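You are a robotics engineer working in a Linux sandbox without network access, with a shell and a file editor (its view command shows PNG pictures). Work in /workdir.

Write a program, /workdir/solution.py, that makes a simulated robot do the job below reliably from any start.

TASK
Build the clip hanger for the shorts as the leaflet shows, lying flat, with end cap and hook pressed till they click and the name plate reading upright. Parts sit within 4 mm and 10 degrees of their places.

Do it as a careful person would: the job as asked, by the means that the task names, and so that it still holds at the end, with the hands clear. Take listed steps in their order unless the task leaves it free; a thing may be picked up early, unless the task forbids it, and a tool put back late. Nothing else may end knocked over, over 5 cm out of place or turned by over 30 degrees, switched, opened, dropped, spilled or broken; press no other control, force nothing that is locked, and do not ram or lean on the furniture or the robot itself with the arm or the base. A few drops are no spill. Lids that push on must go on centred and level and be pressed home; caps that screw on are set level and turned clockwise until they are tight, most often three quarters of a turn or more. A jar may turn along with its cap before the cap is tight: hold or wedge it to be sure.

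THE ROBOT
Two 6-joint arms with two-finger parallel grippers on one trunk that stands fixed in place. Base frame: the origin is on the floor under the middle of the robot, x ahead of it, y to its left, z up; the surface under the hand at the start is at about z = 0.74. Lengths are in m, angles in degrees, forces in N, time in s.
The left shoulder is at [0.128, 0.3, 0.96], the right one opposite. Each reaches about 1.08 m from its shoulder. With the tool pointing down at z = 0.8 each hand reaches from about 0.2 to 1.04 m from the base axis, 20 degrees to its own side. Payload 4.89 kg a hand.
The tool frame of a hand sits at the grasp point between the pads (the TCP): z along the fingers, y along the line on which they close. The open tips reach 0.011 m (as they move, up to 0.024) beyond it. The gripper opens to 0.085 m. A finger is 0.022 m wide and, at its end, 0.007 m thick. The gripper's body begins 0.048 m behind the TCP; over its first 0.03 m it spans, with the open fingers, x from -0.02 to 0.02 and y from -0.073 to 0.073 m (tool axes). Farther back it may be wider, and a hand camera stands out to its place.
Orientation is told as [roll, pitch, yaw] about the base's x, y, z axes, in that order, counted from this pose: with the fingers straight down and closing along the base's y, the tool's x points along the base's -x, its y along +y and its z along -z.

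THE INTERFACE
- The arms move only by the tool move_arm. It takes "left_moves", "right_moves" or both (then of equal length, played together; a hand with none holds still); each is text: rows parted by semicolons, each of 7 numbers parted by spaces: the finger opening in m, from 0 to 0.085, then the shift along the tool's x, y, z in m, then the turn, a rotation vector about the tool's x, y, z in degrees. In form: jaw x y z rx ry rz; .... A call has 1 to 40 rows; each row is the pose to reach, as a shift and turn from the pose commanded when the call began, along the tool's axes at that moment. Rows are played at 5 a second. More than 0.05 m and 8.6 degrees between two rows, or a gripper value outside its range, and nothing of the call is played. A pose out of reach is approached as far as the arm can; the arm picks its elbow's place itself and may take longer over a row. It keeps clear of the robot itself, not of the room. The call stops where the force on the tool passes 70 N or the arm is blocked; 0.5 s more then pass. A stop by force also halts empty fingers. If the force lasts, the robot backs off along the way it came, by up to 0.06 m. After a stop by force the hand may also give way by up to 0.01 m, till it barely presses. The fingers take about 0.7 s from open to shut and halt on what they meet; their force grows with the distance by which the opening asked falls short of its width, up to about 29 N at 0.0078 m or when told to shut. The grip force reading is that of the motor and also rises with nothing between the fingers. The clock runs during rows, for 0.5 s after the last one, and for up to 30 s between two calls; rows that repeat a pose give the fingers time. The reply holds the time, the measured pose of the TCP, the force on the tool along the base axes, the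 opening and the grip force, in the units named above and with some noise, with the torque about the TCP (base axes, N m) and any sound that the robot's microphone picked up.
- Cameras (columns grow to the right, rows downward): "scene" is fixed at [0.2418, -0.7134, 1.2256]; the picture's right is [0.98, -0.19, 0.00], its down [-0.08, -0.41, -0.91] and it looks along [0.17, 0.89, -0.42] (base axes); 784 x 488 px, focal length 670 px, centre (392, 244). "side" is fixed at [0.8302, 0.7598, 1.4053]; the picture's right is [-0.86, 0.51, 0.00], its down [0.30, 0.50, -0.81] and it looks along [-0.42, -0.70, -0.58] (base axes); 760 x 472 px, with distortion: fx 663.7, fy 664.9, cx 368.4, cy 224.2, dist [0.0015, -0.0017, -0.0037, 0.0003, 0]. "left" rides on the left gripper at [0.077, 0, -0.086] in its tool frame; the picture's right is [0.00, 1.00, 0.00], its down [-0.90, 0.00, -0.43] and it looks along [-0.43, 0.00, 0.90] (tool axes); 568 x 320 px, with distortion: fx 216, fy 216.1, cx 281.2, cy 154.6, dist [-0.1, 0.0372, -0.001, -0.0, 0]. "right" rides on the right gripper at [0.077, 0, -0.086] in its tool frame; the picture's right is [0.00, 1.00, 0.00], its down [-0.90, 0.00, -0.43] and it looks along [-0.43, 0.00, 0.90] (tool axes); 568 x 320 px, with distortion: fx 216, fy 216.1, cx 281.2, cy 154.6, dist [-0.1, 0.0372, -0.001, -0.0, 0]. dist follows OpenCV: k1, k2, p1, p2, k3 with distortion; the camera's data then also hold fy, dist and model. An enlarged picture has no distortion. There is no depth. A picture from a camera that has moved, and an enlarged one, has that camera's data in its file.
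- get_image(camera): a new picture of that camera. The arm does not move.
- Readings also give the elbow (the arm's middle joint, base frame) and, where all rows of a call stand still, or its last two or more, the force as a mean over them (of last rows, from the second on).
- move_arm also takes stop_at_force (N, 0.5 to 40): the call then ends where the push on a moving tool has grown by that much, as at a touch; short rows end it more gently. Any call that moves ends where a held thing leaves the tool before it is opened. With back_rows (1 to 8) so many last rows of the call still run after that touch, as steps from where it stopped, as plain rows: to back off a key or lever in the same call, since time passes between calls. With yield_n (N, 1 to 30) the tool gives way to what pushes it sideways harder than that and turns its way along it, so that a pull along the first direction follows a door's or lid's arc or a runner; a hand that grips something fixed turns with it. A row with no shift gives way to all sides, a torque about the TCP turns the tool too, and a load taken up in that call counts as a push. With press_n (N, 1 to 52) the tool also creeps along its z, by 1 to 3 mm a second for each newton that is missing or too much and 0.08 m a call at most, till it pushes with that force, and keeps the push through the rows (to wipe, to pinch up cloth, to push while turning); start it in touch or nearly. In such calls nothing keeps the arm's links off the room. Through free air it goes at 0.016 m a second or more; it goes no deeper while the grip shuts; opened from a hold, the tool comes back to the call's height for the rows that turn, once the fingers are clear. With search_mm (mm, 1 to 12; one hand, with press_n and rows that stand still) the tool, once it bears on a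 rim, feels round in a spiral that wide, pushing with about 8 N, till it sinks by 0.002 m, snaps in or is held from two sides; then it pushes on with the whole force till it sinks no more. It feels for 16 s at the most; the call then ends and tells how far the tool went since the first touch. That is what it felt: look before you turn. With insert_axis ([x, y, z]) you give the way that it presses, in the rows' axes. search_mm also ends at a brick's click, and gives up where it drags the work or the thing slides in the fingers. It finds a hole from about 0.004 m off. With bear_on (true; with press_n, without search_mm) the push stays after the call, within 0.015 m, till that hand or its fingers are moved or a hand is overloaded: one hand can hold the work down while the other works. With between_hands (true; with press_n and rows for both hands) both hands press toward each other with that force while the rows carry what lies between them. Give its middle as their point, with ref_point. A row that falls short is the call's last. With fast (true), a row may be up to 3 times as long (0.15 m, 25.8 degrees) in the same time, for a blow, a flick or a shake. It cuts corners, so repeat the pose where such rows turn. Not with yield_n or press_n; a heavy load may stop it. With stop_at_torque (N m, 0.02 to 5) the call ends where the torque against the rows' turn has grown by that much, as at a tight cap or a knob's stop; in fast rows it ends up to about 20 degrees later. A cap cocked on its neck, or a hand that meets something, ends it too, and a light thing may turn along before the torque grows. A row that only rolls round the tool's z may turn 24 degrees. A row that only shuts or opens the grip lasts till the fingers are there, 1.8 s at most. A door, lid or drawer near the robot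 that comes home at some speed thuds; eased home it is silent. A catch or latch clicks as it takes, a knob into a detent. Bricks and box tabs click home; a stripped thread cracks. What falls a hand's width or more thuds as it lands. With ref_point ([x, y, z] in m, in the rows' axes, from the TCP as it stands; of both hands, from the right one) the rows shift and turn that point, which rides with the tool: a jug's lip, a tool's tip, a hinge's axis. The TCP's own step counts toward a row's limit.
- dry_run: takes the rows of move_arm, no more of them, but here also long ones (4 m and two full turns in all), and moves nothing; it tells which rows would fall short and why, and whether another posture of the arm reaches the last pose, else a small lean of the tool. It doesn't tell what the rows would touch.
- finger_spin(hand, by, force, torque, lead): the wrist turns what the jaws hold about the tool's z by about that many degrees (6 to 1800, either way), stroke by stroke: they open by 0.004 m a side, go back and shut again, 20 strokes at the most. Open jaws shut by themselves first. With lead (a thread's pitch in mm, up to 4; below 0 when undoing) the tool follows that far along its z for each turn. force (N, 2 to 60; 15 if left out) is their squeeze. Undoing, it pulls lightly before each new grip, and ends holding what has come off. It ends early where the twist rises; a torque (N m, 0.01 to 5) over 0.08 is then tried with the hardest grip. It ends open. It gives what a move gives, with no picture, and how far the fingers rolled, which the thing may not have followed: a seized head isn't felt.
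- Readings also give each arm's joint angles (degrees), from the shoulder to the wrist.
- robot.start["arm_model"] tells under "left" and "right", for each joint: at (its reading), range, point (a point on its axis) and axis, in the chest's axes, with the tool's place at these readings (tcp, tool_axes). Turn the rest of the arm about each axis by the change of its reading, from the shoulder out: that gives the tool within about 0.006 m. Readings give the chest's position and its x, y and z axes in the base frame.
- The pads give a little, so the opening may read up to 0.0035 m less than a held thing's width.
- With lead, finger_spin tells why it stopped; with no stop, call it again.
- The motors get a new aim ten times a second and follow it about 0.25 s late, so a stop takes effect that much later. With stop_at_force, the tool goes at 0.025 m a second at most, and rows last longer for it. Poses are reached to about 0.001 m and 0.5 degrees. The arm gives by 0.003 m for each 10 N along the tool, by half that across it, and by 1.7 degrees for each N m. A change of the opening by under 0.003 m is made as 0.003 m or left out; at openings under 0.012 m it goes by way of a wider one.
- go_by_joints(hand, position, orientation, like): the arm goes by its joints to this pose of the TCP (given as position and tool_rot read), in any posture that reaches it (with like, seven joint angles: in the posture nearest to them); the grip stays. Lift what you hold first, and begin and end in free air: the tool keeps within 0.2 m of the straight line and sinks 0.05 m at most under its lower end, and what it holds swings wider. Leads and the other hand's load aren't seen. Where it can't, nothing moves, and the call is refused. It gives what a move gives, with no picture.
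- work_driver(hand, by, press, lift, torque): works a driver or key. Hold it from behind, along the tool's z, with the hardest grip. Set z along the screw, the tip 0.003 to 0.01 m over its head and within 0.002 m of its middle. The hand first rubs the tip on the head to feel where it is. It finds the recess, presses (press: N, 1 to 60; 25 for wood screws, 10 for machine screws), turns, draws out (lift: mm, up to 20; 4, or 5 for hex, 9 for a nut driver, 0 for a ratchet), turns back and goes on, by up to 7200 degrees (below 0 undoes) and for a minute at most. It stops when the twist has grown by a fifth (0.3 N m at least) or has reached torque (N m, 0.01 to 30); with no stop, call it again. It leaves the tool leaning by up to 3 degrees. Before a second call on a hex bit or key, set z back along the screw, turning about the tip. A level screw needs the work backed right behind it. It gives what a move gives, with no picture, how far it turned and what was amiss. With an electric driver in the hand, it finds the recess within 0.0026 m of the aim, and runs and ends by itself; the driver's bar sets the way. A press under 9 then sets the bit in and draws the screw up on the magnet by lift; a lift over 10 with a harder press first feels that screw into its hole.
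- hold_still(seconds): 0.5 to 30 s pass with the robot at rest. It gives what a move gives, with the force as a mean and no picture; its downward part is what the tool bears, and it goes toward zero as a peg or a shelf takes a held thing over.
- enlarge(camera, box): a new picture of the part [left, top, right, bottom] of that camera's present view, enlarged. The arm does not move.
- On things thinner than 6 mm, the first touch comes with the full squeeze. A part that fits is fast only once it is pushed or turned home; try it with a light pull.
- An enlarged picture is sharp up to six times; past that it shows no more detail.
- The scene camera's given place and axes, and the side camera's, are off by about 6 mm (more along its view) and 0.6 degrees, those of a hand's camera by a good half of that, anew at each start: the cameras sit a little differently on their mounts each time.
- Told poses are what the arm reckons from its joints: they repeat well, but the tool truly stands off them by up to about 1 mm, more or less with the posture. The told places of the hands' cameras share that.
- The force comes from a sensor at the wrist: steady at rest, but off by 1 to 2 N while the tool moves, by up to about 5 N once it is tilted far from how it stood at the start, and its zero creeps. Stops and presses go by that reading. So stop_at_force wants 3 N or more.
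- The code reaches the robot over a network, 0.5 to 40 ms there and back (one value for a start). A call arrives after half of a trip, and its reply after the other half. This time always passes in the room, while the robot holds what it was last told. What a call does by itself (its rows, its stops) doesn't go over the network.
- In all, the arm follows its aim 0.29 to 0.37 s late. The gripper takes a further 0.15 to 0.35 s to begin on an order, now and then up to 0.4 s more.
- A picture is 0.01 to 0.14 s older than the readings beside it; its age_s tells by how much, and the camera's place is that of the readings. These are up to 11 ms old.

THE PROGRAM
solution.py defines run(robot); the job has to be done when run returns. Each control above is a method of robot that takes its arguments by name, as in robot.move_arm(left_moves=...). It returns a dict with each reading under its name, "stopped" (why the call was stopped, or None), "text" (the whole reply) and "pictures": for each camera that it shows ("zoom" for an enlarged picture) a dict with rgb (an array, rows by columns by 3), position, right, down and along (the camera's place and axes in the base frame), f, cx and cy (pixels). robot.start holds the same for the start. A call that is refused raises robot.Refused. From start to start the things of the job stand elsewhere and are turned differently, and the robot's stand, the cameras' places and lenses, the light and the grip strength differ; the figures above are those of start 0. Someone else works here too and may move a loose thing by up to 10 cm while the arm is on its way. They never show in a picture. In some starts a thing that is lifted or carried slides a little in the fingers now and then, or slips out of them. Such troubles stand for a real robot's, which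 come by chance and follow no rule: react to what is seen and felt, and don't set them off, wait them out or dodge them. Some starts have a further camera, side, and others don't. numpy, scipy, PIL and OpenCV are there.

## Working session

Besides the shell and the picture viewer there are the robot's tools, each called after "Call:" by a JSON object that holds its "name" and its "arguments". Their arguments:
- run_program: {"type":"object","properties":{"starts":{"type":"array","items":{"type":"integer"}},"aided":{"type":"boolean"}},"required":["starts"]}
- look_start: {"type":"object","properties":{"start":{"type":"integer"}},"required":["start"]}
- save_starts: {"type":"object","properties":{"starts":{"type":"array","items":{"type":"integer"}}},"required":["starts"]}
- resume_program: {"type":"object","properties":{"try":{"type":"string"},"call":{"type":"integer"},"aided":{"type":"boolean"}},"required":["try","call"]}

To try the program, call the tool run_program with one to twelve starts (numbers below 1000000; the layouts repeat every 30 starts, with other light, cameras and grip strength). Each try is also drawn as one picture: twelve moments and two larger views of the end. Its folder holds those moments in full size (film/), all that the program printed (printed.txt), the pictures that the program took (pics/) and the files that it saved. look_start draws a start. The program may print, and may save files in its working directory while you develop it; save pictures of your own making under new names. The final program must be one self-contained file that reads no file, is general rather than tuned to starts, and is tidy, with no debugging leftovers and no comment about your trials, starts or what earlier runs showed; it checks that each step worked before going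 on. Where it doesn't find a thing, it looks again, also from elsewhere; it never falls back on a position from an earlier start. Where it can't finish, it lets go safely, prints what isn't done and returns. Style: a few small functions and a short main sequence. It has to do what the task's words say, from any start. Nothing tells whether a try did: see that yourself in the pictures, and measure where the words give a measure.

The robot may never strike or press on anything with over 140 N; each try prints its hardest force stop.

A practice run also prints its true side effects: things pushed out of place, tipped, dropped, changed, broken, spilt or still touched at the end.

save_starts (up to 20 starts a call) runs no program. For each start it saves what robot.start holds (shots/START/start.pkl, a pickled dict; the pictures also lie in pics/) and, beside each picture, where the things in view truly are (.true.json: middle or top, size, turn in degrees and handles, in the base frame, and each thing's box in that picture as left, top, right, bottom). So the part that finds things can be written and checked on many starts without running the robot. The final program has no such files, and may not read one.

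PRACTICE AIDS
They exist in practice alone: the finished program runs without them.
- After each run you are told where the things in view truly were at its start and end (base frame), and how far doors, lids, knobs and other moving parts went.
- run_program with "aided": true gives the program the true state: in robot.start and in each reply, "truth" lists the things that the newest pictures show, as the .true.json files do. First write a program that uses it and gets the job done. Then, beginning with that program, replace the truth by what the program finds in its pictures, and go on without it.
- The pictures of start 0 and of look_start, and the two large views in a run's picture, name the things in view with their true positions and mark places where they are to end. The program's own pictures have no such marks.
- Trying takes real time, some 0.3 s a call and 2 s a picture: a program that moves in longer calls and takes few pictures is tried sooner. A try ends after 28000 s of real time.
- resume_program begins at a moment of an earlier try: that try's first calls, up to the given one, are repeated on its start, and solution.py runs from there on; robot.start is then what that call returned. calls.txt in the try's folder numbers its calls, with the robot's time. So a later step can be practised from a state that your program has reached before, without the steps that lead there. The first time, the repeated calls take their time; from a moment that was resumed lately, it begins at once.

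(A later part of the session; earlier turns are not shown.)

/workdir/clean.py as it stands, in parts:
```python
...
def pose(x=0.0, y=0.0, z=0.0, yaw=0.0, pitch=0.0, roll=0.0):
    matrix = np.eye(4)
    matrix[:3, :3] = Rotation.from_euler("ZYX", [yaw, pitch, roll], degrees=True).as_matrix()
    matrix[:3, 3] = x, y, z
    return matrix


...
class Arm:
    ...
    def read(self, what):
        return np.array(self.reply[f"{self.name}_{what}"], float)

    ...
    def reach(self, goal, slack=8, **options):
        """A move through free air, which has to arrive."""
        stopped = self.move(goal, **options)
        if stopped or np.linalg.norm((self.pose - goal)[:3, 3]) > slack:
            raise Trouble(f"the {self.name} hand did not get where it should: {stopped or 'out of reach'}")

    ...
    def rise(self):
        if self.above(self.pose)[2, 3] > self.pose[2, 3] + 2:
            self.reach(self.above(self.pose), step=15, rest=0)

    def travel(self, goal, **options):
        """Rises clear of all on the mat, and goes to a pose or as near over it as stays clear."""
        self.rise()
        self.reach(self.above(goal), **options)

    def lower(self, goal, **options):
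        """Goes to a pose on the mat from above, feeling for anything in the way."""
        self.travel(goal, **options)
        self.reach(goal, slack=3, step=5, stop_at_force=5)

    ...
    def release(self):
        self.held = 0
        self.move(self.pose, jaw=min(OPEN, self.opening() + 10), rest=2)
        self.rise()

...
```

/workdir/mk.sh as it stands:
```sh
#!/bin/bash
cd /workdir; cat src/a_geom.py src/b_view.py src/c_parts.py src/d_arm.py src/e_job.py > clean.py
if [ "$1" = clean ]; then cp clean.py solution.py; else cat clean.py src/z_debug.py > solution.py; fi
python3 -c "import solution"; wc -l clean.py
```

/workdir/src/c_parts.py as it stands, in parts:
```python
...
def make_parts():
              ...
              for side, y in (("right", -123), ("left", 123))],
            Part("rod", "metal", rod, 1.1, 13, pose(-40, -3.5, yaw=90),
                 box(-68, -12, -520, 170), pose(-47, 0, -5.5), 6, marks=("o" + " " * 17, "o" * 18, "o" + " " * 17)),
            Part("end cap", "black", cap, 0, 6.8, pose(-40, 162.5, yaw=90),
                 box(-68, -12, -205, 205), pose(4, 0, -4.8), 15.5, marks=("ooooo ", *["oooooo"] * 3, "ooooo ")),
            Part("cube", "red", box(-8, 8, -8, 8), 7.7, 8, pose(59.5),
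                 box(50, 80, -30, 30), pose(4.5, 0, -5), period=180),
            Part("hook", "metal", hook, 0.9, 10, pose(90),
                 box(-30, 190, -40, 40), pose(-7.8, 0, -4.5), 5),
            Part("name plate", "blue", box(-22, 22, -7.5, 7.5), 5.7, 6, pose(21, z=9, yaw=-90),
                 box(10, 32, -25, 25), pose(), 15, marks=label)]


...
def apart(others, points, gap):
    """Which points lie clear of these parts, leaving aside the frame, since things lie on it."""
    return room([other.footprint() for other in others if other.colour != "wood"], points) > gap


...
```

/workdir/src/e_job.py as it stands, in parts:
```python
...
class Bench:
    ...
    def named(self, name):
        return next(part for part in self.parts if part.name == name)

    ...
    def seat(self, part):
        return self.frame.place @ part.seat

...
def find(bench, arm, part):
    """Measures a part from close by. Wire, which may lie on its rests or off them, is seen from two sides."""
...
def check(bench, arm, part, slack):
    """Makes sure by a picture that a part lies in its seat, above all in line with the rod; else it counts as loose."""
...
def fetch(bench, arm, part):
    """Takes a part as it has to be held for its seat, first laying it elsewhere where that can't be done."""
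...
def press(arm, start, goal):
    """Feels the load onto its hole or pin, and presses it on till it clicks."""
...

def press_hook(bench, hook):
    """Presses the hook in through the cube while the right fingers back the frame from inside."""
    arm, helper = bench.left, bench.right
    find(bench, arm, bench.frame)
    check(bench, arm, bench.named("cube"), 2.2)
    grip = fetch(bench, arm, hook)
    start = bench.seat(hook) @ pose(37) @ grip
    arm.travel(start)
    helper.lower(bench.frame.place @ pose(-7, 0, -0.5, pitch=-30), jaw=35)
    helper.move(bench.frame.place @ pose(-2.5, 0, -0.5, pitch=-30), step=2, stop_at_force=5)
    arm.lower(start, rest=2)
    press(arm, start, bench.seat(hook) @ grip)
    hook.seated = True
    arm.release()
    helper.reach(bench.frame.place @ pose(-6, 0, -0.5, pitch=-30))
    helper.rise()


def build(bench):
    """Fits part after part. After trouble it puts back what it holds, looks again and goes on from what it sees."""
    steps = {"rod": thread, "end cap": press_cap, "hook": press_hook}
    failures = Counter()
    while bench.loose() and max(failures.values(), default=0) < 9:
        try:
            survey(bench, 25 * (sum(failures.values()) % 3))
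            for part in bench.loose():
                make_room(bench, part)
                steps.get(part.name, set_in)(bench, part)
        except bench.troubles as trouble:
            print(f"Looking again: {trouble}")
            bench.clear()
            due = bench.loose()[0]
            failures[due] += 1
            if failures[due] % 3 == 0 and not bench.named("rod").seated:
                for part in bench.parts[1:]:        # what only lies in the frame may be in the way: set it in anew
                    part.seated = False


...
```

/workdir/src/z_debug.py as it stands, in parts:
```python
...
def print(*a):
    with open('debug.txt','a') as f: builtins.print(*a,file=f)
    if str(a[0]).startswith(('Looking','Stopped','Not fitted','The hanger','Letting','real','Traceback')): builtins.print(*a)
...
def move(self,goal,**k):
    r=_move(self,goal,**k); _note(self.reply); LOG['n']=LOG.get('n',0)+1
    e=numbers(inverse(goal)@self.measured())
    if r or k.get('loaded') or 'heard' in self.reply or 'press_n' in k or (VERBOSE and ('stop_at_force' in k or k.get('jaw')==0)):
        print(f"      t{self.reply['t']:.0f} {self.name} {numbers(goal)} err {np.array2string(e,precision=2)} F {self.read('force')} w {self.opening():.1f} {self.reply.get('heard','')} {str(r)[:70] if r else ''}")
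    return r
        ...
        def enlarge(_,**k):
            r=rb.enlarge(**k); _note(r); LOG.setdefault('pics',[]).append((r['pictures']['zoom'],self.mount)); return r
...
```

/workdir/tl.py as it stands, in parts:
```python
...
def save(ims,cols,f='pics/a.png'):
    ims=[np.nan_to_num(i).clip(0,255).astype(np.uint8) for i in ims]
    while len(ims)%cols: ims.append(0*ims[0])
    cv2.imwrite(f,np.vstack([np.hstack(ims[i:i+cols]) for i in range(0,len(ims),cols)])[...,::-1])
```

```bash
cd /workdir && cat runs/025_start15/printed.txt; echo; cat runs/025_start0/printed.txt; cat src/t_reach.py; cat src/t_near.py; cat src/t_play.py; grep -n "" runs/030_start77/calls.txt | sed -n 205,245p | cut -c1-200; ls runs/030_start77/film
```

```text
-30 10 short [-10.1  12.7   1.2  -0.1  -0.4   0.1] u ok [104] [41] every row is in reach
-30 5 short [ 0.2  0.2  0.6 -0.1  0.1 -0.3] u ok [119] [41] every row is in reach
-30 2 short [ 0.1 -0.   0.5 -0.1  0.  -0.3] u ok [119] [41] every row is in reach
-30 0 short [ 0.8  0.1  0.6 -0.1  0.1 -0.2] u ok [119] [41] every row is in reach
-30 -3 short [-0.1 -0.1  0.3  0.  -0.1  0. ] u ok [119] [41] every row is in reach
-34 10 short [-9.5 14.3  2.7  0.1 -0.4 -0. ] u ok [104] [41] every row is in reach
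-34 5 short [0.5 0.7 0.6 0.1 0.2 0.2] u ok [119] [41] every row is in reach
-34 2 short [ 0.7  0.2 -0.1  0.1  0.1 -0. ] u ok [119] [41] every row is in reach
-34 0 short [ 0.5  0.1 -0.6  0.1 -0.3  0. ] u ok [119] [41] every row is in reach
-34 -3 short [-0.1 -0.1  0.2  0.1  0.2  0.1] u ok [119] [41] every row is in reach

-30 10 short [ 0.1  0.  -0.4 -0.2  0.  -0.2] u ok [119] [41] every row is in reach
-30 5 short [0.5 0.5 0.3 0.4 0.  0.2] u ok [119] [41] every row is in reach
-30 2 short [-0.3  0.   0.3  0.  -0.1  0.1] u ok [119] [41] every row is in reach
-30 0 short [ 0.2 -0.2  0.4  0.   0.  -0.3] u ok [119] [41] every row is in reach
-30 -3 short [-0.1 -0.2 -0.5  0.  -0.1  0.1] u ok [119] [47] left hand would fall short: row 1 (row 1: the arm would meet the other arm; short by 0.007 m and 0.0 degrees; no clear posture reaches the last pose from here; it does with the tool turned by [-15.0, 
-34 10 short [ 0.5  0.9 -0.6 -0.   0.1  0.1] u ok [119] [41] every row is in reach
-34 5 short [-0.1  0.2  0.1  0.   0.  -0.1] u ok [119] [41] every row is in reach
-34 2 short [ 0.3  0.7 -0.1  0.   0.1  0. ] u ok [119] [41] every row is in reach
-34 0 short [ 0.6 -0.8  0.1  0.   0.   0.1] u ok [119] [41] every row is in reach
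-34 -3 short [ 0.6 -0.2 -0.6  0.  -0.1  0.1] u ok [119] [41] every row is in reach

def run(robot):
    bench = Bench(robot)
    arm = bench.alone(bench.right)
    arm.reach(pose(450,-200,800))
    def dry(arm,p):
        r = robot.dry_run(**{f"{arm.name}_moves": arm.row(p)})
        return r
    r = dry(arm,pose(500,-200,750)); print({k:v for k,v in r.items() if k!='pictures'})
    for p in (pose(267,-288,776,85),pose(267,-288,776,-95),pose(267,-288,750,85),pose(267,-288,750,-95),pose(950,100,750)):
        print(numbers(p).round(), round(arm.wrist(p)), dry(arm,p)['text'])
    for y in (-420,-340,-300,-260,-200,-140,-60,0,80,160):
        print(y, ' '.join(f"{x}:"+''.join('.' if 'short' in dry(arm,pose(x,y,750,yaw))['text'] else 'o' for yaw in (0,90,-90,170)) for x in (220,250,280,310,780,820,860,900,940)))

def run(robot):
    bench=Bench(robot); L,R=bench.arms
    T={t['name']:t for t in robot.start['truth']}
    c=np.array(T['wooden hanger frame']['centre'])*1000
    F=pose(c[0],c[1],c[2]+40)
    L.stand_by()
    for hp in (-30,-34):
        L.stand_by()
        R.reach(F@pose(-2.5,0,-0.5,pitch=hp),jaw=35)
        for pitch in (10,5,2,0,-3):
            L.move(F@pose(119,0,-4.5,pitch=pitch),jaw=0,rest=2)
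            far=numbers(inverse(F@pose(119,0,-4.5,pitch=pitch))@L.measured())
            us=[u for u in range(119,40,-3) if L.can(F@pose(u,0,-4.5,pitch=pitch))]
            txt=robot.dry_run(**L.rows([F@pose(40,0,-4.5,pitch=pitch)]))['text']
            builtins.print(hp,pitch,'short',far,'u ok',us[:1],us[-1:],txt[:200])
    L.move(F@pose(100,0,-4.5,pitch=2),jaw=0,rest=2)
    for cam in ('scene','side'):
        try: robot.get_image(camera=cam)
        except Exception: pass
    L.stand_by(); R.stand_by()

import pickle
def run(robot):
    L,R=Arm(robot,'left'),Arm(robot,'right')
    L.stand_by()
    R.follow=lambda c,s: setattr(R,'pose',c)
    base=pose(520,-130,790)
    R.reach(base,rest=2)
    rng=np.random.default_rng(0); out=[]
    cmds=[(0,0,0)]*2+[(0.1*k,0,0) for k in (1,2,3,4,3,2,1,0)]+[(0,0.1*k,0) for k in (1,2,3,2,1,0)]+[(0,0,-1),(0,0,-2),(0.1,0,-3),(0.5,0,-4),(-0.5,0,-5),(0,0.5,-6),(0,-0.5,-7)]
    for c in cmds:
        g=pose(*c)@base
        R.move(g,rest=2)
        v=R.picture(at(pose(470,-130,746),lifted(box(-25,25,-45,45))))
        out.append((c,numbers(inverse(base)@R.measured()),v.rgb,v.told,v.focal,v.centre))
    pickle.dump(out,open('play.pkl','wb'))
    log=[]
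    for k in range(14):
        goal=pose(520+rng.uniform(-60,60),-130+rng.uniform(-40,40),790,rng.choice([0,90]))
        R.move(pose(z=8)@goal,rest=1); R.move(goal,rest=1)
        errs=[]; cmd=goal
        for it in range(5):
            e=(R.measured()-goal)[:3,3]; errs.append(e)
            cmd=pose(*-e*[1,1,0]*(1 if k%2 else 0.5))@cmd; R.move(cmd,rest=1)
        log.append(errs)
    pickle.dump(log,open('conv.pkl','wb'))
205:205 392.9 s enlarge
206:206 396.7 s move_arm
207:207 401.1 s move_arm
208:208 401.1 s enlarge
209:209 403.3 s move_arm
210:210 403.4 s enlarge
211:211 407.6 s move_arm
212:212 407.7 s enlarge
213:213 411.7 s move_arm
214:214 411.7 s enlarge
215:215 413.7 s move_arm
216:216 413.7 s enlarge
217:217 414.4 s dry_run
218:218 416.6 s move_arm
219:219 418.6 s move_arm
220:220 420.1 s move_arm
221:221 421.2 s move_arm
222:222 424.8 s move_arm
223:223 428.3 s move_arm
224:224 430.2 s move_arm
225:225 431.8 s move_arm
226:226 433.1 s move_arm
227:227 435.2 s move_arm
228:228 436.4 s move_arm
229:229 438.7 s move_arm
230:230 440.1 s move_arm
231:231 441.2 s move_arm
232:232 442.3 s move_arm
233:233 443.5 s move_arm
234:234 444.8 s move_arm
235:235 445.9 s move_arm
236:236 447.1 s move_arm
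237:237 448.2 s move_arm
238:238 449.5 s move_arm
239:239 450.7 s move_arm
240:240 451.8 s move_arm
241:241 452.9 s move_arm
242:242 455.7 s move_arm
243:243 457.4 s move_arm
244:244 458.6 s move_arm
245:245 459.7 s move_arm
00_0s.png
01_26s.png
02_46s.png
03_87s.png
04_115s.png
05_152s.png
06_180s.png
07_227s.png
08_283s.png
09_355s.png
10_419s.png
11_497s.png
```

```bash
cd /workdir && cat > solution.py <<'EOF'
import numpy as np
from PIL import Image
def run(robot):
    def show(r,tag):
        print(tag,'L',r['left_position'],r['left_tool_rot'],'F',r['left_force'],'T',r['left_torque'],'| R',r['right_position'],r['right_tool_rot'],'F',r['right_force'],'T',r['right_torque'],r.get('heard',''))
    show(robot.start,'start')
    for k in range(14):
        r=robot.move_arm(left_moves="0 0.002 0 0 0 0 0;0 0.002 0 0 0 0 0;0 0.002 0 0 0 0 0")
        show(r,k)
        if k==5 or 'snap' in r.get('heard',''):
            for cam in ('scene','side'):
                try:
                    p=robot.get_image(camera=cam)['pictures'][cam]
                except Exception as e: continue
                c=np.array(r['left_position'])+[-0.06,0,0.06]-np.array(p['position'])
                u,v=p['cx']+p['f']*(c@p['right'])/(c@p['along']),p['cy']+p['f']*(c@p['down'])/(c@p['along'])
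                z=robot.enlarge(camera=cam,box=[int(max(0,u-130)),int(max(0,v-110)),int(u+130),int(v+90)])['pictures']['zoom']
                Image.fromarray(z['rgb']).save(f'z{k}_{cam}.png')
            for cam in ('left','right'):
                Image.fromarray(robot.get_image(camera=cam)['pictures'][cam]['rgb']).save(f'z{k}_{cam}.png')
        if 'snap' in r.get('heard',''): break
EOF
```

```text
(no output)
```

Call:
{"name": "resume_program", "arguments": {"try": "030_start77", "call": 229, "aided": true}}

```text
start 77: the program ran to its end; ended at 458 s after 25 calls; force stops 0; side effects: hanger frame is still touched; hanger hook is still touched; picture: runs/031_start77/film.png
truly, at the start (base frame, m): waistband clip middle [0.348, 0.126, 0.754], turned -42.0 degrees; waistband clip middle [0.564, -0.364, 0.754], turned 138.0 degrees; non-slip sleeve middle [0.367, -0.04, 0.754], turned -179.0 degrees; hanger rod middle [0.312, -0.09, 0.759], turned -180.0 degrees; size cube middle [0.46, -0.31, 0.754], turned -90.0 degrees; name plate middle [0.453, -0.247, 0.752], turned -169.0 degrees; rod end cap middle [0.372, 0.18, 0.753], turned 90.0 degrees; swivel hook middle [0.584, 0.17, 0.756], turned -90.0 degrees; clip hanger leaflet middle [0.802, -0.121, 0.873], turned -91.0 degrees; wooden hanger frame middle [0.49, -0.07, 0.754], turned -90.0 degrees; green project board middle [0.482, -0.07, 0.75], turned -90.0 degrees
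truly, at the end (base frame, m): waistband clip middle [0.43, 0.05, 0.754], turned -90.0 degrees; waistband clip middle [0.432, -0.194, 0.754], turned -90.0 degrees; non-slip sleeve middle [0.441, -0.072, 0.754], turned -175.0 degrees; hanger rod middle [0.44, -0.074, 0.754], turned -177.0 degrees; size cube middle [0.538, -0.072, 0.755], turned 90.0 degrees; name plate middle [0.531, -0.256, 0.752], turned -90.0 degrees; rod end cap middle [0.439, 0.092, 0.754], turned 0.0 degrees; swivel hook middle [0.57, -0.071, 0.756], turned -90.0 degrees; wooden hanger frame middle [0.48, -0.072, 0.755], turned -90.0 degrees; green project board middle [0.482, -0.07, 0.75], turned -90.0 degrees; clip hanger leaflet middle [0.802, -0.121, 0.873], turned -91.0 degrees
 0.7729] [0.0, -0.2, -0.1] F [0.0, -0.3, -0.8] T [0.05, 0.01, 0.01] | R [0.4752, -0.0719, 0.7742] [0.0, -29.9, -0.3] F [-0.6, 0.6, 0.0] T [-0.06, -0.07, -0.01] 
0 L [0.5745, -0.0725, 0.7729] [0.0, -0.1, -0.1] F [0.4, -0.4, 0.2] T [0.09, 0.04, 0.01] | R [0.4752, -0.0719, 0.7742] [0.0, -29.9, -0.3] F [-0.5, 0.4, -0.1] T [-0.03, -0.06, 0.0] 
1 L [0.5731, -0.0727, 0.7728] [0.0, 0.0, -0.1] F [0.3, -0.4, -0.3] T [0.04, 0.06, -0.01] | R [0.4751, -0.0719, 0.7741] [0.0, -30.0, -0.3] F [-1.0, 0.2, -0.3] T [0.0, -0.09, 0.03] 
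2 L [0.5718, -0.0726, 0.7729] [0.0, 0.2, -0.1] F [2.9, -0.1, -1.0] T [0.03, 0.15, -0.02] | R [0.4747, -0.0719, 0.7743] [0.0, -30.4, -0.3] F [-2.8, 0.4, -0.4] T [-0.03, -0.25, 0.03] 
3 L [0.5705, -0.0721, 0.7728] [0.0, 0.3, 0.0] F [5.9, -0.3, -0.3] T [0.01, 0.27, 0.0] | R [0.4739, -0.072, 0.7742] [-0.1, -30.5, -0.2] F [-5.2, 0.7, -0.1] T [-0.04, -0.33, 0.1] 
4 L [0.5694, -0.0724, 0.7729] [0.1, 0.3, 0.0] F [9.0, -0.9, -0.9] T [0.08, 0.31, 0.02] | R [0.4733, -0.0721, 0.7742] [0.0, -30.7, 0.0] F [-8.9, 0.8, -0.2] T [-0.09, -0.48, 0.08] 
5 L [0.5685, -0.0718, 0.7729] [0.1, 0.3, 0.1] F [11.9, -0.9, -1.8] T [0.0, 0.31, 0.03] | R [0.4721, -0.0719, 0.7744] [0.0, -30.7, 0.1] F [-12.1, 1.3, 0.7] T [-0.01, -0.45, 0.13] 
6 L [0.5672, -0.0716, 0.7736] [0.1, 0.3, 0.1] F [15.5, -1.1, -1.1] T [0.14, 0.43, 0.08] | R [0.4711, -0.0718, 0.7743] [0.0, -30.7, 0.1] F [-15.3, 2.0, 1.2] T [-0.1, -0.46, 0.13] 
7 L [0.5666, -0.0716, 0.7739] [0.1, 0.2, 0.2] F [17.5, -0.9, -1.4] T [0.01, 0.47, 0.08] | R [0.4706, -0.0718, 0.7745] [0.0, -30.7, 0.1] F [-17.8, 1.8, 1.7] T [-0.05, -0.62, 0.09] 
8 L [0.5655, -0.0718, 0.7739] [0.0, 0.3, 0.1] F [19.1, -1.2, -0.9] T [0.12, 0.35, 0.02] | R [0.4701, -0.072, 0.7744] [0.0, -30.7, 0.1] F [-19.7, 1.4, 1.3] T [-0.06, -0.56, 0.13] 
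9 L [0.5642, -0.0714, 0.774] [0.0, 0.3, 0.2] F [22.5, -1.5, -1.3] T [0.04, 0.43, 0.05] | R [0.4688, -0.0719, 0.7743] [0.0, -30.8, 0.2] F [-22.7, 2.0, 1.0] T [-0.05, -0.67, 0.14] 
10 L [0.5632, -0.0714, 0.7744] [0.0, 0.3, 0.2] F [25.9, -2.0, -2.1] T [0.14, 0.36, 0.03] | R [0.468, -0.0717, 0.7744] [-0.1, -30.9, 0.2] F [-26.2, 1.4, 1.9] T [0.0, -0.7, 0.18] 
11 L [0.5621, -0.0711, 0.7747] [0.0, 0.2, 0.3] F [28.1, -2.0, -2.7] T [0.13, 0.41, 0.03] | R [0.4673, -0.0717, 0.7746] [-0.1, -31.0, 0.3] F [-28.3, 2.2, 1.4] T [-0.06, -0.74, 0.18] 
12 L [0.5608, -0.0711, 0.7748] [0.0, 0.3, 0.3] F [30.7, -1.8, -3.7] T [0.07, 0.53, 0.1] | R [0.4663, -0.0714, 0.7748] [0.0, -31.3, 0.3] F [-31.7, 2.3, 1.6] T [-0.05, -0.97, 0.13] snap
```

```bash
cd /workdir && ls runs/031_start77 runs/031_start77/pics; python3 - <<'EOF'
from PIL import Image
import glob
fs=sorted(glob.glob('/workdir/runs/031_start77/z5_*.png'))
ims=[Image.open(f) for f in fs]; print([(f,i.size) for f,i in zip(fs,ims)])
ims=[i.resize((800,int(800*i.size[1]/i.size[0]))) for i in ims]
W=Image.new('RGB',(1600,1300))
for k,i in enumerate(ims): W.paste(i,(800*(k%2),650*(k//2)))
W.save('/workdir/pics/press5.png')
EOF
```

```text
runs/031_start77:
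calls.txt
film
film.png
pics
printed.txt
solution.py
z12_left.png
z12_right.png
z12_scene.png
z12_side.png
z5_left.png
z5_right.png
z5_scene.png
z5_side.png

runs/031_start77/pics:
275_scene.json
275_scene.png
276_zoom.json
276_zoom.png
277_side.json
277_side.png
278_zoom.json
278_zoom.png
279_left.json
279_left.png
280_right.json
280_right.png
288_scene.json
288_scene.png
289_zoom.json
289_zoom.png
290_side.json
290_side.png
291_zoom.json
291_zoom.png
292_left.json
292_left.png
293_right.json
293_right.png
[('/workdir/runs/031_start77/z5_left.png', (568, 320)), ('/workdir/runs/031_start77/z5_right.png', (568, 320)), ('/workdir/runs/031_start77/z5_scene.png', (784, 488)), ('/workdir/runs/031_start77/z5_side.png', (760, 473))]
```

View /workdir/pics/press5.png

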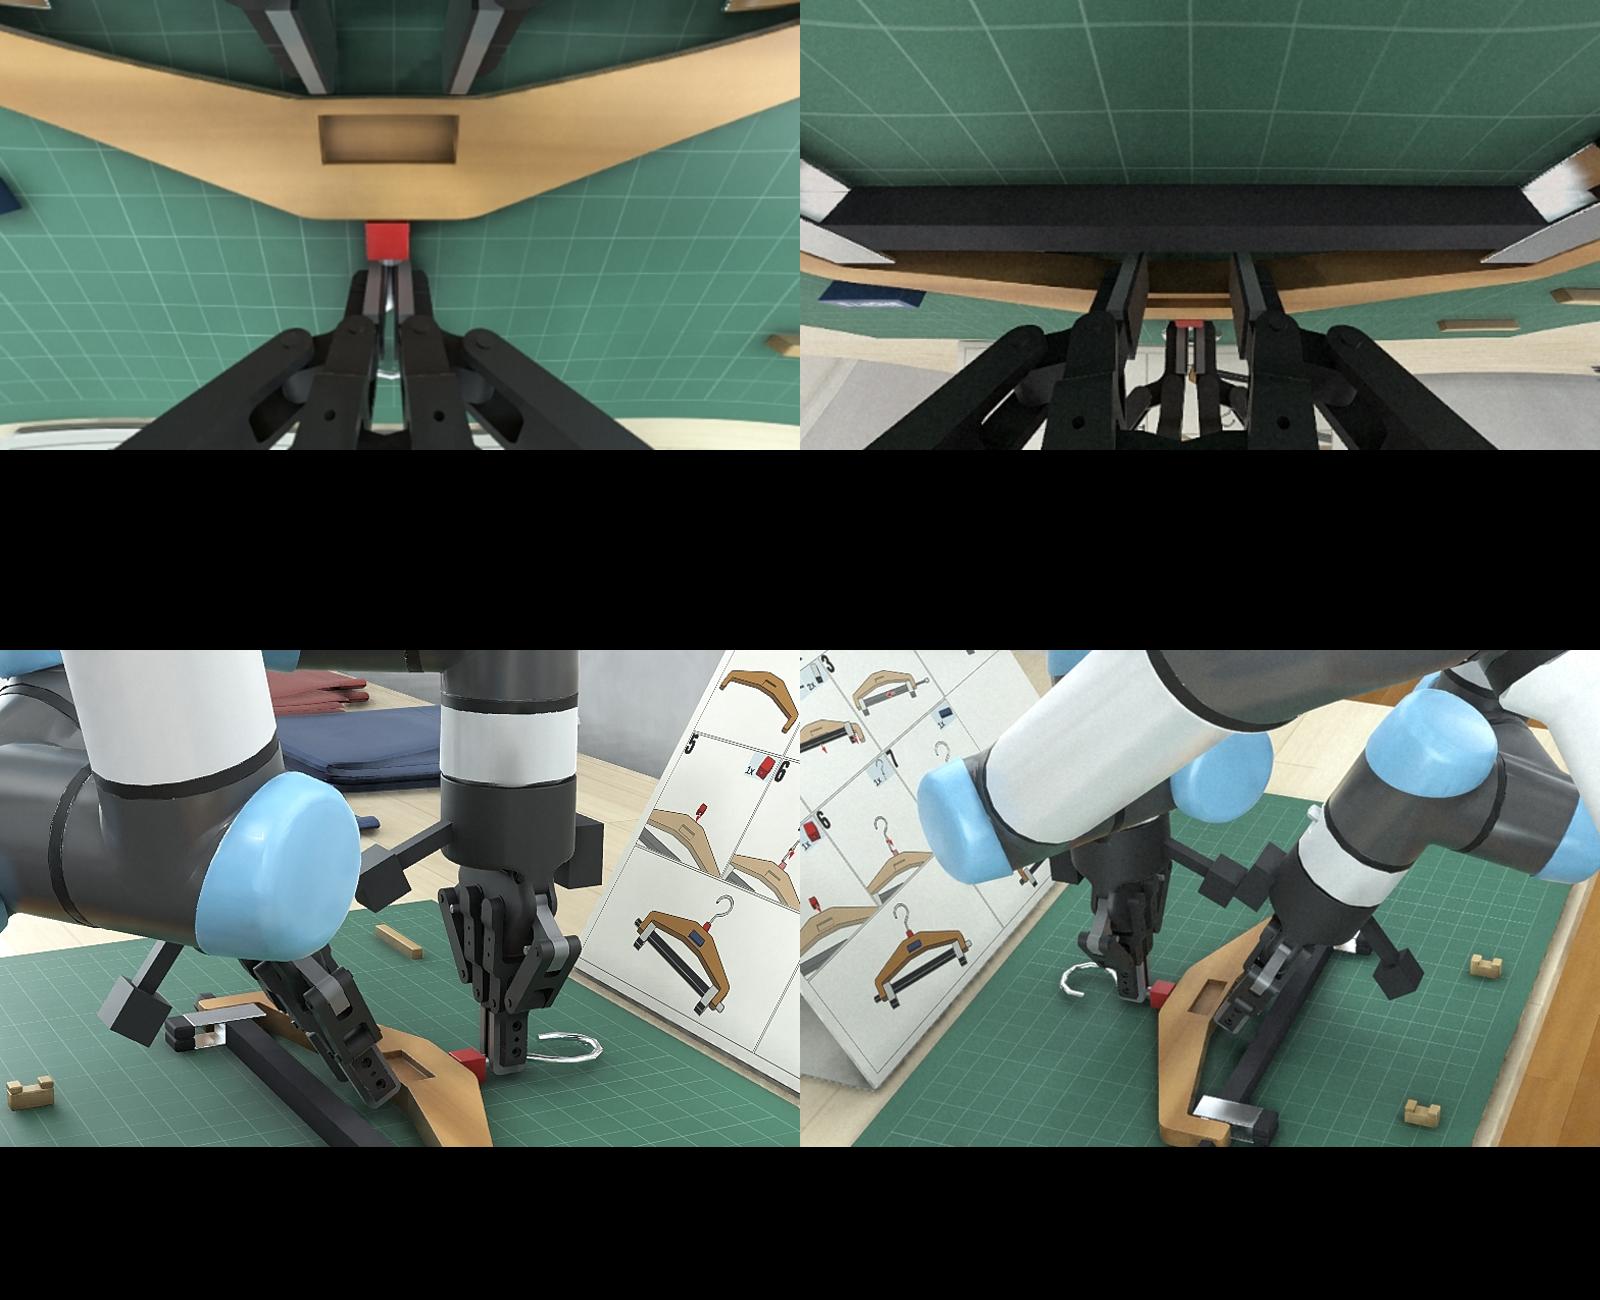

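```bash
cd /workdir && python3 - <<'EOF'
import glob,pickle,re
import numpy as np
seen={}
for f in sorted(glob.glob('runs/0[23]*_start*/debug.txt')):
    s=int(re.search(r'start(\d+)',f).group(1))%30
    m=re.search(r'find frame.*?true \[([^\]]*)\]',open(f).read())
    if m: seen[s]=m.group(1)
for k in sorted(seen): print(k,seen[k])
p='src/c_parts.py'; s=open(p).read()
s=s.replace("pose(-7.8, 0, -4.5), 5)","pose(-7.8, 0, -4.5, pitch=4), 5)")
open(p,'w').write(s)
p='src/e_job.py'; s=open(p).read()
old=s[s.index("def press_hook"):s.index("def build")]
new='''def press_hook(bench, hook):
    """Presses the hook in through the cube while the right fingers back the frame from inside, the hands leaning apart."""
    arm, helper = bench.left, bench.right
    find(bench, arm, bench.frame)
    check(bench, arm, bench.named("cube"), 2.2)
    grip = fetch(bench, arm, hook)
    start = bench.seat(hook) @ pose(37) @ grip
    beside, against = (bench.frame.place @ pose(x, 0, -1.2, pitch=-35) for x in (-6, -1.5))
    arm.travel(start)
    helper.lower(beside, jaw=35)
    helper.move(against, step=2, stop_at_force=5)
    arm.lower(start, rest=2)
    press(arm, start, bench.seat(hook) @ grip)
    hook.seated = True
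    arm.release()
    helper.reach(beside)
    helper.rise()


'''
s=s.replace(old,new)
open(p,'w').write(s)
p='src/z_debug.py'; s=open(p).read()
s=s.replace("F {self.read('force')} w","F {self.read('force')} T {np.array2string(self.read('torque'),precision=2)} w")
open(p,'w').write(s)
EOF
./mk.sh
```

```text
0 440.  80. 754.
1 490. -20. 754.
2 490.  30. 754.
3 490.  30. 754.
4 590. -70. 754.
5 440. -20. 754.
6 490. -70. 754.
7 440.  30. 754.
8 490.  30. 754.
9 440. -20. 754.
10 490. -20. 754.
11 440. -20. 754.
12 540. -20. 754.
13 490. -20. 754.
14 540. -20. 754.
15 690. -70. 754.
16 440. -70. 754.
17 490. -70. 754.
18 490.  30. 754.
19 490. -20. 754.
881 clean.py
```

Call:
{"name": "run_program", "arguments": {"starts": [90,105,135,106,95,94,102,97,96,99,92,104], "aided": true}}

```text
start 90: the program ran to its end; ended at 455 s after 252 calls; force stops 0; side effects: none; picture: runs/032_start90/film.png
truly, at the start (base frame, m): waistband clip middle [0.373, 0.288, 0.754], turned -163.0 degrees; waistband clip middle [0.226, -0.075, 0.754], turned 176.0 degrees; non-slip sleeve middle [0.317, 0.11, 0.754], turned 178.0 degrees; hanger rod middle [0.262, 0.06, 0.759], turned -180.0 degrees; size cube middle [0.41, -0.16, 0.754], turned -90.0 degrees; name plate middle [0.577, -0.215, 0.752], turned 149.0 degrees; rod end cap middle [0.322, 0.33, 0.753], turned 90.0 degrees; swivel hook middle [0.534, 0.32, 0.756], turned -90.0 degrees; clip hanger leaflet middle [0.771, 0.079, 0.873], turned -87.0 degrees; wooden hanger frame middle [0.44, 0.08, 0.754], turned -90.0 degrees; green project board middle [0.432, 0.08, 0.75], turned -90.0 degrees
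truly, at the end (base frame, m): waistband clip middle [0.388, 0.2, 0.754], turned -90.0 degrees; waistband clip middle [0.387, -0.044, 0.754], turned -90.0 degrees; non-slip sleeve middle [0.397, 0.078, 0.754], turned -7.0 degrees; hanger rod middle [0.398, 0.075, 0.753], turned -180.0 degrees; size cube middle [0.497, 0.077, 0.754], turned -90.0 degrees; name plate middle [0.46, 0.077, 0.763], turned -90.0 degrees; rod end cap middle [0.398, 0.241, 0.753], turned 0.0 degrees; swivel hook middle [0.529, 0.077, 0.754], turned -90.0 degrees
The hanger is built.
real 704 moves 193 pics 49

start 105: the program ran to its end; ended at 528 s after 277 calls; force stops 0; side effects: none; picture: runs/032_start105/film.png
truly, at the start (base frame, m): waistband clip middle [0.777, 0.271, 0.754], turned 175.0 degrees; waistband clip middle [0.666, -0.352, 0.754], turned -76.0 degrees; non-slip sleeve middle [0.567, -0.04, 0.754], turned 180.0 degrees; hanger rod middle [0.512, -0.09, 0.759], turned -180.0 degrees; size cube middle [0.66, -0.31, 0.754], turned -90.0 degrees; name plate middle [0.593, -0.352, 0.752], turned 132.0 degrees; rod end cap middle [0.572, 0.18, 0.753], turned 90.0 degrees; swivel hook middle [0.784, 0.17, 0.756], turned -90.0 degrees; green project board middle [0.682, -0.07, 0.75], turned -90.0 degrees; wooden hanger frame middle [0.69, -0.07, 0.754], turned -90.0 degrees
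truly, at the end (base frame, m): waistband clip middle [0.639, 0.05, 0.754], turned -90.0 degrees; waistband clip middle [0.639, -0.196, 0.754], turned -90.0 degrees; non-slip sleeve middle [0.649, -0.073, 0.754], turned -2.0 degrees; hanger rod middle [0.65, -0.075, 0.753], turned -180.0 degrees; size cube middle [0.748, -0.072, 0.754], turned 90.0 degrees; name plate middle [0.712, -0.072, 0.763], turned -90.0 degrees; rod end cap middle [0.649, 0.091, 0.753], turned 0.0 degrees; swivel hook middle [0.781, -0.072, 0.754], turned -90.0 degrees
Looking again: the left clip is off its place
The hanger is built.
real 807 moves 210 pics 56

start 135: the program ran to its end; ended at 520 s after 276 calls; force stops 0; side effects: none; picture: runs/032_start135/film.png
truly, at the start (base frame, m): waistband clip middle [0.777, 0.271, 0.754], turned 175.0 degrees; waistband clip middle [0.666, -0.352, 0.754], turned -76.0 degrees; non-slip sleeve middle [0.567, -0.04, 0.754], turned 180.0 degrees; hanger rod middle [0.512, -0.09, 0.759], turned -180.0 degrees; size cube middle [0.66, -0.31, 0.754], turned -90.0 degrees; name plate middle [0.593, -0.352, 0.752], turned 132.0 degrees; rod end cap middle [0.572, 0.18, 0.753], turned 90.0 degrees; swivel hook middle [0.784, 0.17, 0.756], turned -90.0 degrees; green project board middle [0.682, -0.07, 0.75], turned -90.0 degrees; wooden hanger frame middle [0.69, -0.07, 0.754], turned -90.0 degrees
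truly, at the end (base frame, m): waistband clip middle [0.637, 0.05, 0.754], turned -90.0 degrees; waistband clip middle [0.637, -0.194, 0.754], turned -90.0 degrees; non-slip sleeve middle [0.647, -0.072, 0.754], turned -7.0 degrees; hanger rod middle [0.647, -0.075, 0.753], turned -180.0 degrees; size cube middle [0.746, -0.072, 0.754], turned -90.0 degrees; name plate middle [0.709, -0.072, 0.763], turned -90.0 degrees; rod end cap middle [0.647, 0.091, 0.753], turned 180.0 degrees; swivel hook middle [0.779, -0.073, 0.754], turned -90.0 degrees
Looking again: the left clip is off its place
The hanger is built.
real 788 moves 209 pics 56

start 106: the program ran to its end; ended at 578 s after 305 calls; force stops 0; side effects: none; picture: runs/032_start106/film.png
truly, at the start (base frame, m): waistband clip middle [0.584, 0.242, 0.754], turned 39.0 degrees; waistband clip middle [0.355, -0.344, 0.754], turned 60.0 degrees; non-slip sleeve middle [0.317, -0.04, 0.754], turned 177.0 degrees; hanger rod middle [0.262, -0.09, 0.759], turned -180.0 degrees; size cube middle [0.41, -0.31, 0.754], turned -90.0 degrees; name plate middle [0.551, -0.25, 0.752], turned 53.0 degrees; rod end cap middle [0.322, 0.18, 0.753], turned 90.0 degrees; swivel hook middle [0.534, 0.17, 0.756], turned -90.0 degrees; clip hanger leaflet middle [0.759, -0.049, 0.873], turned -92.0 degrees; wooden hanger frame middle [0.44, -0.07, 0.754], turned -90.0 degrees; green project board middle [0.432, -0.07, 0.75], turned -90.0 degrees
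truly, at the end (base frame, m): waistband clip middle [0.388, 0.05, 0.754], turned -90.0 degrees; waistband clip middle [0.388, -0.194, 0.754], turned -90.0 degrees; non-slip sleeve middle [0.398, -0.072, 0.754], turned -8.0 degrees; hanger rod middle [0.399, -0.075, 0.753], turned 180.0 degrees; size cube middle [0.497, -0.072, 0.754], turned 90.0 degrees; name plate middle [0.46, -0.072, 0.763], turned -90.0 degrees; rod end cap middle [0.399, 0.091, 0.753], turned 0.0 degrees; swivel hook middle [0.53, -0.073, 0.754], turned -90.0 degrees; blue denim shorts middle [0.467, 0.82, 0.745], its own corners (two of the hem, then the upper outer ends) [[0.705, 1.136, 0.753], [0.704, 0.504, 0.748], [0.226, 0.622, 0.747], [0.226, 1.015, 0.757]], the middle of its top edge [0.225, 0.82, 0.744], 100% lying open
Looking again: the right hand lost its load
Looking again: the right hand lost its load
The hanger is built.
real 889 moves 226 pics 63

start 95: the program ran to its end; ended at 459 s after 252 calls; force stops 0; side effects: none; picture: runs/032_start95/film.png
truly, at the start (base frame, m): waistband clip middle [0.599, 0.293, 0.754], turned 57.0 degrees; waistband clip middle [0.524, -0.229, 0.754], turned -53.0 degrees; non-slip sleeve middle [0.317, 0.01, 0.754], turned 172.0 degrees; hanger rod middle [0.262, -0.04, 0.759], turned -180.0 degrees; size cube middle [0.41, -0.26, 0.754], turned -90.0 degrees; name plate middle [0.602, -0.178, 0.752], turned -139.0 degrees; rod end cap middle [0.322, 0.23, 0.753], turned 90.0 degrees; swivel hook middle [0.534, 0.22, 0.756], turned -90.0 degrees; clip hanger leaflet middle [0.766, -0.021, 0.873], turned -91.0 degrees; wooden hanger frame middle [0.44, -0.02, 0.754], turned -90.0 degrees
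truly, at the end (base frame, m): waistband clip middle [0.388, 0.1, 0.754], turned -90.0 degrees; waistband clip middle [0.388, -0.144, 0.754], turned -90.0 degrees; non-slip sleeve middle [0.398, -0.022, 0.754], turned -150.0 degrees; hanger rod middle [0.399, -0.024, 0.753], turned -178.0 degrees; size cube middle [0.498, -0.022, 0.754], turned -90.0 degrees; name plate middle [0.461, -0.022, 0.763], turned -90.0 degrees; rod end cap middle [0.399, 0.142, 0.753], turned 0.0 degrees; swivel hook middle [0.53, -0.022, 0.754], turned -90.0 degrees
The hanger is built.
real 719 moves 193 pics 49

start 94: the program ran to its end; ended at 473 s after 258 calls; force stops 0; side effects: none; picture: runs/032_start94/film.png
truly, at the start (base frame, m): waistband clip middle [0.643, 0.261, 0.754], turned 151.0 degrees; waistband clip middle [0.733, -0.199, 0.754], turned -50.0 degrees; non-slip sleeve middle [0.467, -0.04, 0.754], turned 171.0 degrees; hanger rod middle [0.412, -0.089, 0.759], turned -180.0 degrees; size cube middle [0.56, -0.31, 0.754], turned -90.0 degrees; name plate middle [0.693, -0.342, 0.752], turned -120.0 degrees; rod end cap middle [0.472, 0.18, 0.753], turned 90.0 degrees; swivel hook middle [0.684, 0.17, 0.756], turned -90.0 degrees; wooden hanger frame middle [0.59, -0.07, 0.754], turned -90.0 degrees; green project board middle [0.582, -0.07, 0.75], turned -90.0 degrees
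truly, at the end (base frame, m): waistband clip middle [0.538, 0.05, 0.754], turned -90.0 degrees; waistband clip middle [0.539, -0.194, 0.754], turned -90.0 degrees; non-slip sleeve middle [0.548, -0.072, 0.754], turned -7.0 degrees; hanger rod middle [0.549, -0.074, 0.753], turned -179.0 degrees; size cube middle [0.648, -0.072, 0.754], turned 90.0 degrees; name plate middle [0.611, -0.072, 0.763], turned -90.0 degrees; rod end cap middle [0.549, 0.092, 0.753], turned 180.0 degrees; swivel hook middle [0.681, -0.072, 0.754], turned -90.0 degrees
Looking again: the right hand lost its load
The hanger is built.
real 754 moves 194 pics 53

start 102: the program ran to its end; ended at 463 s after 254 calls; force stops 0; side effects: none; picture: runs/032_start102/film.png
truly, at the start (base frame, m): waistband clip middle [0.532, 0.301, 0.754], turned -91.0 degrees; waistband clip middle [0.642, -0.346, 0.754], turned 26.0 degrees; non-slip sleeve middle [0.417, 0.01, 0.754], turned 178.0 degrees; hanger rod middle [0.362, -0.04, 0.759], turned -180.0 degrees; size cube middle [0.51, -0.26, 0.754], turned -90.0 degrees; name plate middle [0.421, -0.158, 0.752], turned 169.0 degrees; rod end cap middle [0.422, 0.23, 0.753], turned 90.0 degrees; swivel hook middle [0.634, 0.22, 0.756], turned -90.0 degrees; clip hanger leaflet middle [0.86, -0.086, 0.873], turned -88.0 degrees; wooden hanger frame middle [0.54, -0.02, 0.754], turned -90.0 degrees; green project board middle [0.532, -0.02, 0.75], turned -90.0 degrees
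truly, at the end (base frame, m): waistband clip middle [0.489, 0.1, 0.754], turned -90.0 degrees; waistband clip middle [0.488, -0.144, 0.754], turned -90.0 degrees; non-slip sleeve middle [0.498, -0.022, 0.754], turned -8.0 degrees; hanger rod middle [0.499, -0.025, 0.753], turned -180.0 degrees; size cube middle [0.598, -0.022, 0.754], turned 90.0 degrees; name plate middle [0.561, -0.023, 0.763], turned -90.0 degrees; rod end cap middle [0.499, 0.141, 0.753], turned 180.0 degrees; swivel hook middle [0.631, -0.023, 0.754], turned -90.0 degrees
The hanger is built.
real 738 moves 195 pics 49

start 97: the program ran to its end; ended at 583 s after 335 calls; force stops 0; side effects: none; picture: runs/032_start97/film.png
truly, at the start (base frame, m): waistband clip middle [0.54, 0.152, 0.754], turned 136.0 degrees; waistband clip middle [0.269, -0.271, 0.754], turned -5.0 degrees; non-slip sleeve middle [0.317, 0.06, 0.754], turned -177.0 degrees; hanger rod middle [0.262, 0.01, 0.759], turned -180.0 degrees; size cube middle [0.41, -0.21, 0.754], turned -90.0 degrees; name plate middle [0.352, -0.168, 0.752], turned 95.0 degrees; rod end cap middle [0.322, 0.28, 0.753], turned 90.0 degrees; swivel hook middle [0.534, 0.27, 0.756], turned -90.0 degrees; wooden hanger frame middle [0.44, 0.03, 0.754], turned -90.0 degrees; green project board middle [0.432, 0.03, 0.75], turned -90.0 degrees; clip hanger leaflet middle [0.767, 0.038, 0.873], turned -90.0 degrees
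truly, at the end (base frame, m): waistband clip middle [0.387, 0.15, 0.754], turned -90.0 degrees; waistband clip middle [0.388, -0.094, 0.754], turned -90.0 degrees; non-slip sleeve middle [0.398, 0.028, 0.754], turned -4.0 degrees; hanger rod middle [0.398, 0.026, 0.753], turned -180.0 degrees; size cube middle [0.497, 0.03, 0.754], turned 90.0 degrees; name plate middle [0.46, 0.029, 0.763], turned -90.0 degrees; rod end cap middle [0.398, 0.192, 0.753], turned 7.0 degrees; swivel hook middle [0.53, 0.029, 0.754], turned -90.0 degrees
Looking again: the right hand lost its load
Looking again: the left hand lost its load
The hanger is built.
real 887 moves 226 pics 64

start 96: the program ran to its end; ended at 574 s after 315 calls; force stops 0; side effects: none; picture: runs/032_start96/film.png
truly, at the start (base frame, m): waistband clip middle [0.558, 0.253, 0.754], turned 164.0 degrees; waistband clip middle [0.595, -0.259, 0.754], turned -26.0 degrees; non-slip sleeve middle [0.367, -0.04, 0.754], turned 172.0 degrees; hanger rod middle [0.312, -0.09, 0.759], turned -180.0 degrees; size cube middle [0.46, -0.31, 0.754], turned -90.0 degrees; name plate middle [0.665, -0.249, 0.752], turned 79.0 degrees; rod end cap middle [0.372, 0.18, 0.753], turned 90.0 degrees; swivel hook middle [0.584, 0.17, 0.756], turned -90.0 degrees; wooden hanger frame middle [0.49, -0.07, 0.754], turned -90.0 degrees; green project board middle [0.482, -0.07, 0.75], turned -90.0 degrees; clip hanger leaflet middle [0.823, -0.101, 0.873], turned -94.0 degrees
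truly, at the end (base frame, m): waistband clip middle [0.439, 0.051, 0.754], turned -91.0 degrees; waistband clip middle [0.436, -0.193, 0.754], turned -90.0 degrees; non-slip sleeve middle [0.448, -0.071, 0.754], turned -8.0 degrees; hanger rod middle [0.448, -0.073, 0.753], turned 180.0 degrees; size cube middle [0.547, -0.072, 0.754], turned -91.0 degrees; name plate middle [0.51, -0.071, 0.763], turned -91.0 degrees; rod end cap middle [0.45, 0.093, 0.753], turned 179.0 degrees; swivel hook middle [0.58, -0.072, 0.754], turned -91.0 degrees; blue denim shorts middle [0.517, 0.82, 0.745], its own corners (two of the hem, then the upper outer ends) [[0.755, 1.136, 0.753], [0.754, 0.504, 0.748], [0.276, 0.622, 0.747], [0.276, 1.015, 0.757]], the middle of its top edge [0.275, 0.82, 0.744], 100% lying open
Looking again: the sleeve is off its place
Looking again: the left clip is off its place
The hanger is built.
real 917 moves 240 pics 63

start 99: the program ran to its end; ended at 447 s after 250 calls; force stops 0; side effects: none; picture: runs/032_start99/film.png
truly, at the start (base frame, m): waistband clip middle [0.55, 0.283, 0.754], turned -57.0 degrees; waistband clip middle [0.547, -0.007, 0.754], turned -38.0 degrees; non-slip sleeve middle [0.317, 0.01, 0.754], turned 168.0 degrees; hanger rod middle [0.262, -0.04, 0.759], turned -180.0 degrees; size cube middle [0.41, -0.26, 0.754], turned -90.0 degrees; name plate middle [0.344, -0.24, 0.752], turned -121.0 degrees; rod end cap middle [0.322, 0.23, 0.753], turned 90.0 degrees; swivel hook middle [0.534, 0.22, 0.756], turned -90.0 degrees; clip hanger leaflet middle [0.761, -0.087, 0.873], turned -90.0 degrees; wooden hanger frame middle [0.44, -0.02, 0.754], turned -90.0 degrees; green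 project board middle [0.432, -0.02, 0.75], turned -90.0 degrees
truly, at the end (base frame, m): waistband clip middle [0.388, 0.102, 0.754], turned -90.0 degrees; waistband clip middle [0.388, -0.143, 0.754], turned -90.0 degrees; non-slip sleeve middle [0.398, -0.021, 0.754], turned -7.0 degrees; hanger rod middle [0.398, -0.024, 0.753], turned -180.0 degrees; size cube middle [0.497, -0.021, 0.754], turned 90.0 degrees; name plate middle [0.46, -0.02, 0.763], turned -90.0 degrees; rod end cap middle [0.398, 0.142, 0.753], turned 0.0 degrees; swivel hook middle [0.53, -0.021, 0.754], turned -90.0 degrees
The hanger is built.
real 725 moves 191 pics 49

start 92: the program ran to its end; ended at 564 s after 301 calls; force stops 0; side effects: none; picture: runs/032_start92/film.png
truly, at the start (base frame, m): waistband clip middle [0.305, 0.305, 0.754], turned -8.0 degrees; waistband clip middle [0.659, -0.159, 0.754], turned -40.0 degrees; non-slip sleeve middle [0.367, 0.06, 0.754], turned 176.0 degrees; hanger rod middle [0.312, 0.01, 0.759], turned -180.0 degrees; size cube middle [0.46, -0.21, 0.754], turned -90.0 degrees; name plate middle [0.476, -0.159, 0.752], turned 9.0 degrees; rod end cap middle [0.372, 0.28, 0.753], turned 90.0 degrees; swivel hook middle [0.584, 0.27, 0.756], turned -90.0 degrees; wooden hanger frame middle [0.49, 0.03, 0.754], turned -90.0 degrees; green project board middle [0.482, 0.03, 0.75], turned -90.0 degrees; clip hanger leaflet middle [0.812, 0.032, 0.873], turned -90.0 degrees
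truly, at the end (base frame, m): waistband clip middle [0.438, 0.151, 0.754], turned -90.0 degrees; waistband clip middle [0.437, -0.093, 0.754], turned -90.0 degrees; non-slip sleeve middle [0.447, 0.029, 0.754], turned -8.0 degrees; hanger rod middle [0.448, 0.026, 0.753], turned -180.0 degrees; size cube middle [0.547, 0.028, 0.754], turned -90.0 degrees; name plate middle [0.509, 0.028, 0.763], turned -90.0 degrees; rod end cap middle [0.448, 0.192, 0.753], turned 0.0 degrees; swivel hook middle [0.579, 0.028, 0.754], turned -90.0 degrees
Looking again: the right hand lost its load
Looking again: the left hand lost its load
The hanger is built.
real 888 moves 224 pics 62

start 104: the program ran to its end; ended at 475 s after 252 calls; force stops 0; side effects: none; picture: runs/032_start104/film.png
truly, at the start (base frame, m): waistband clip middle [0.365, 0.301, 0.754], turned 176.0 degrees; waistband clip middle [0.488, -0.326, 0.754], turned 74.0 degrees; non-slip sleeve middle [0.417, 0.01, 0.754], turned 179.0 degrees; hanger rod middle [0.362, -0.04, 0.759], turned -180.0 degrees; size cube middle [0.51, -0.26, 0.754], turned -90.0 degrees; name plate middle [0.68, -0.282, 0.752], turned 99.0 degrees; rod end cap middle [0.422, 0.23, 0.753], turned 90.0 degrees; swivel hook middle [0.634, 0.22, 0.756], turned -90.0 degrees; wooden hanger frame middle [0.54, -0.02, 0.754], turned -90.0 degrees; green project board middle [0.532, -0.02, 0.75], turned -90.0 degrees; clip hanger leaflet middle [0.863, 0.01, 0.873], turned -92.0 degrees
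truly, at the end (base frame, m): waistband clip middle [0.489, 0.099, 0.754], turned -90.0 degrees; waistband clip middle [0.488, -0.145, 0.754], turned -90.0 degrees; non-slip sleeve middle [0.498, -0.023, 0.754], turned -6.0 degrees; hanger rod middle [0.499, -0.024, 0.753], turned 180.0 degrees; size cube middle [0.598, -0.022, 0.754], turned 90.0 degrees; name plate middle [0.561, -0.021, 0.763], turned -90.0 degrees; rod end cap middle [0.5, 0.142, 0.753], turned 179.0 degrees; swivel hook middle [0.63, -0.022, 0.754], turned -90.0 degrees
The hanger is built.
real 726 moves 193 pics 49
```

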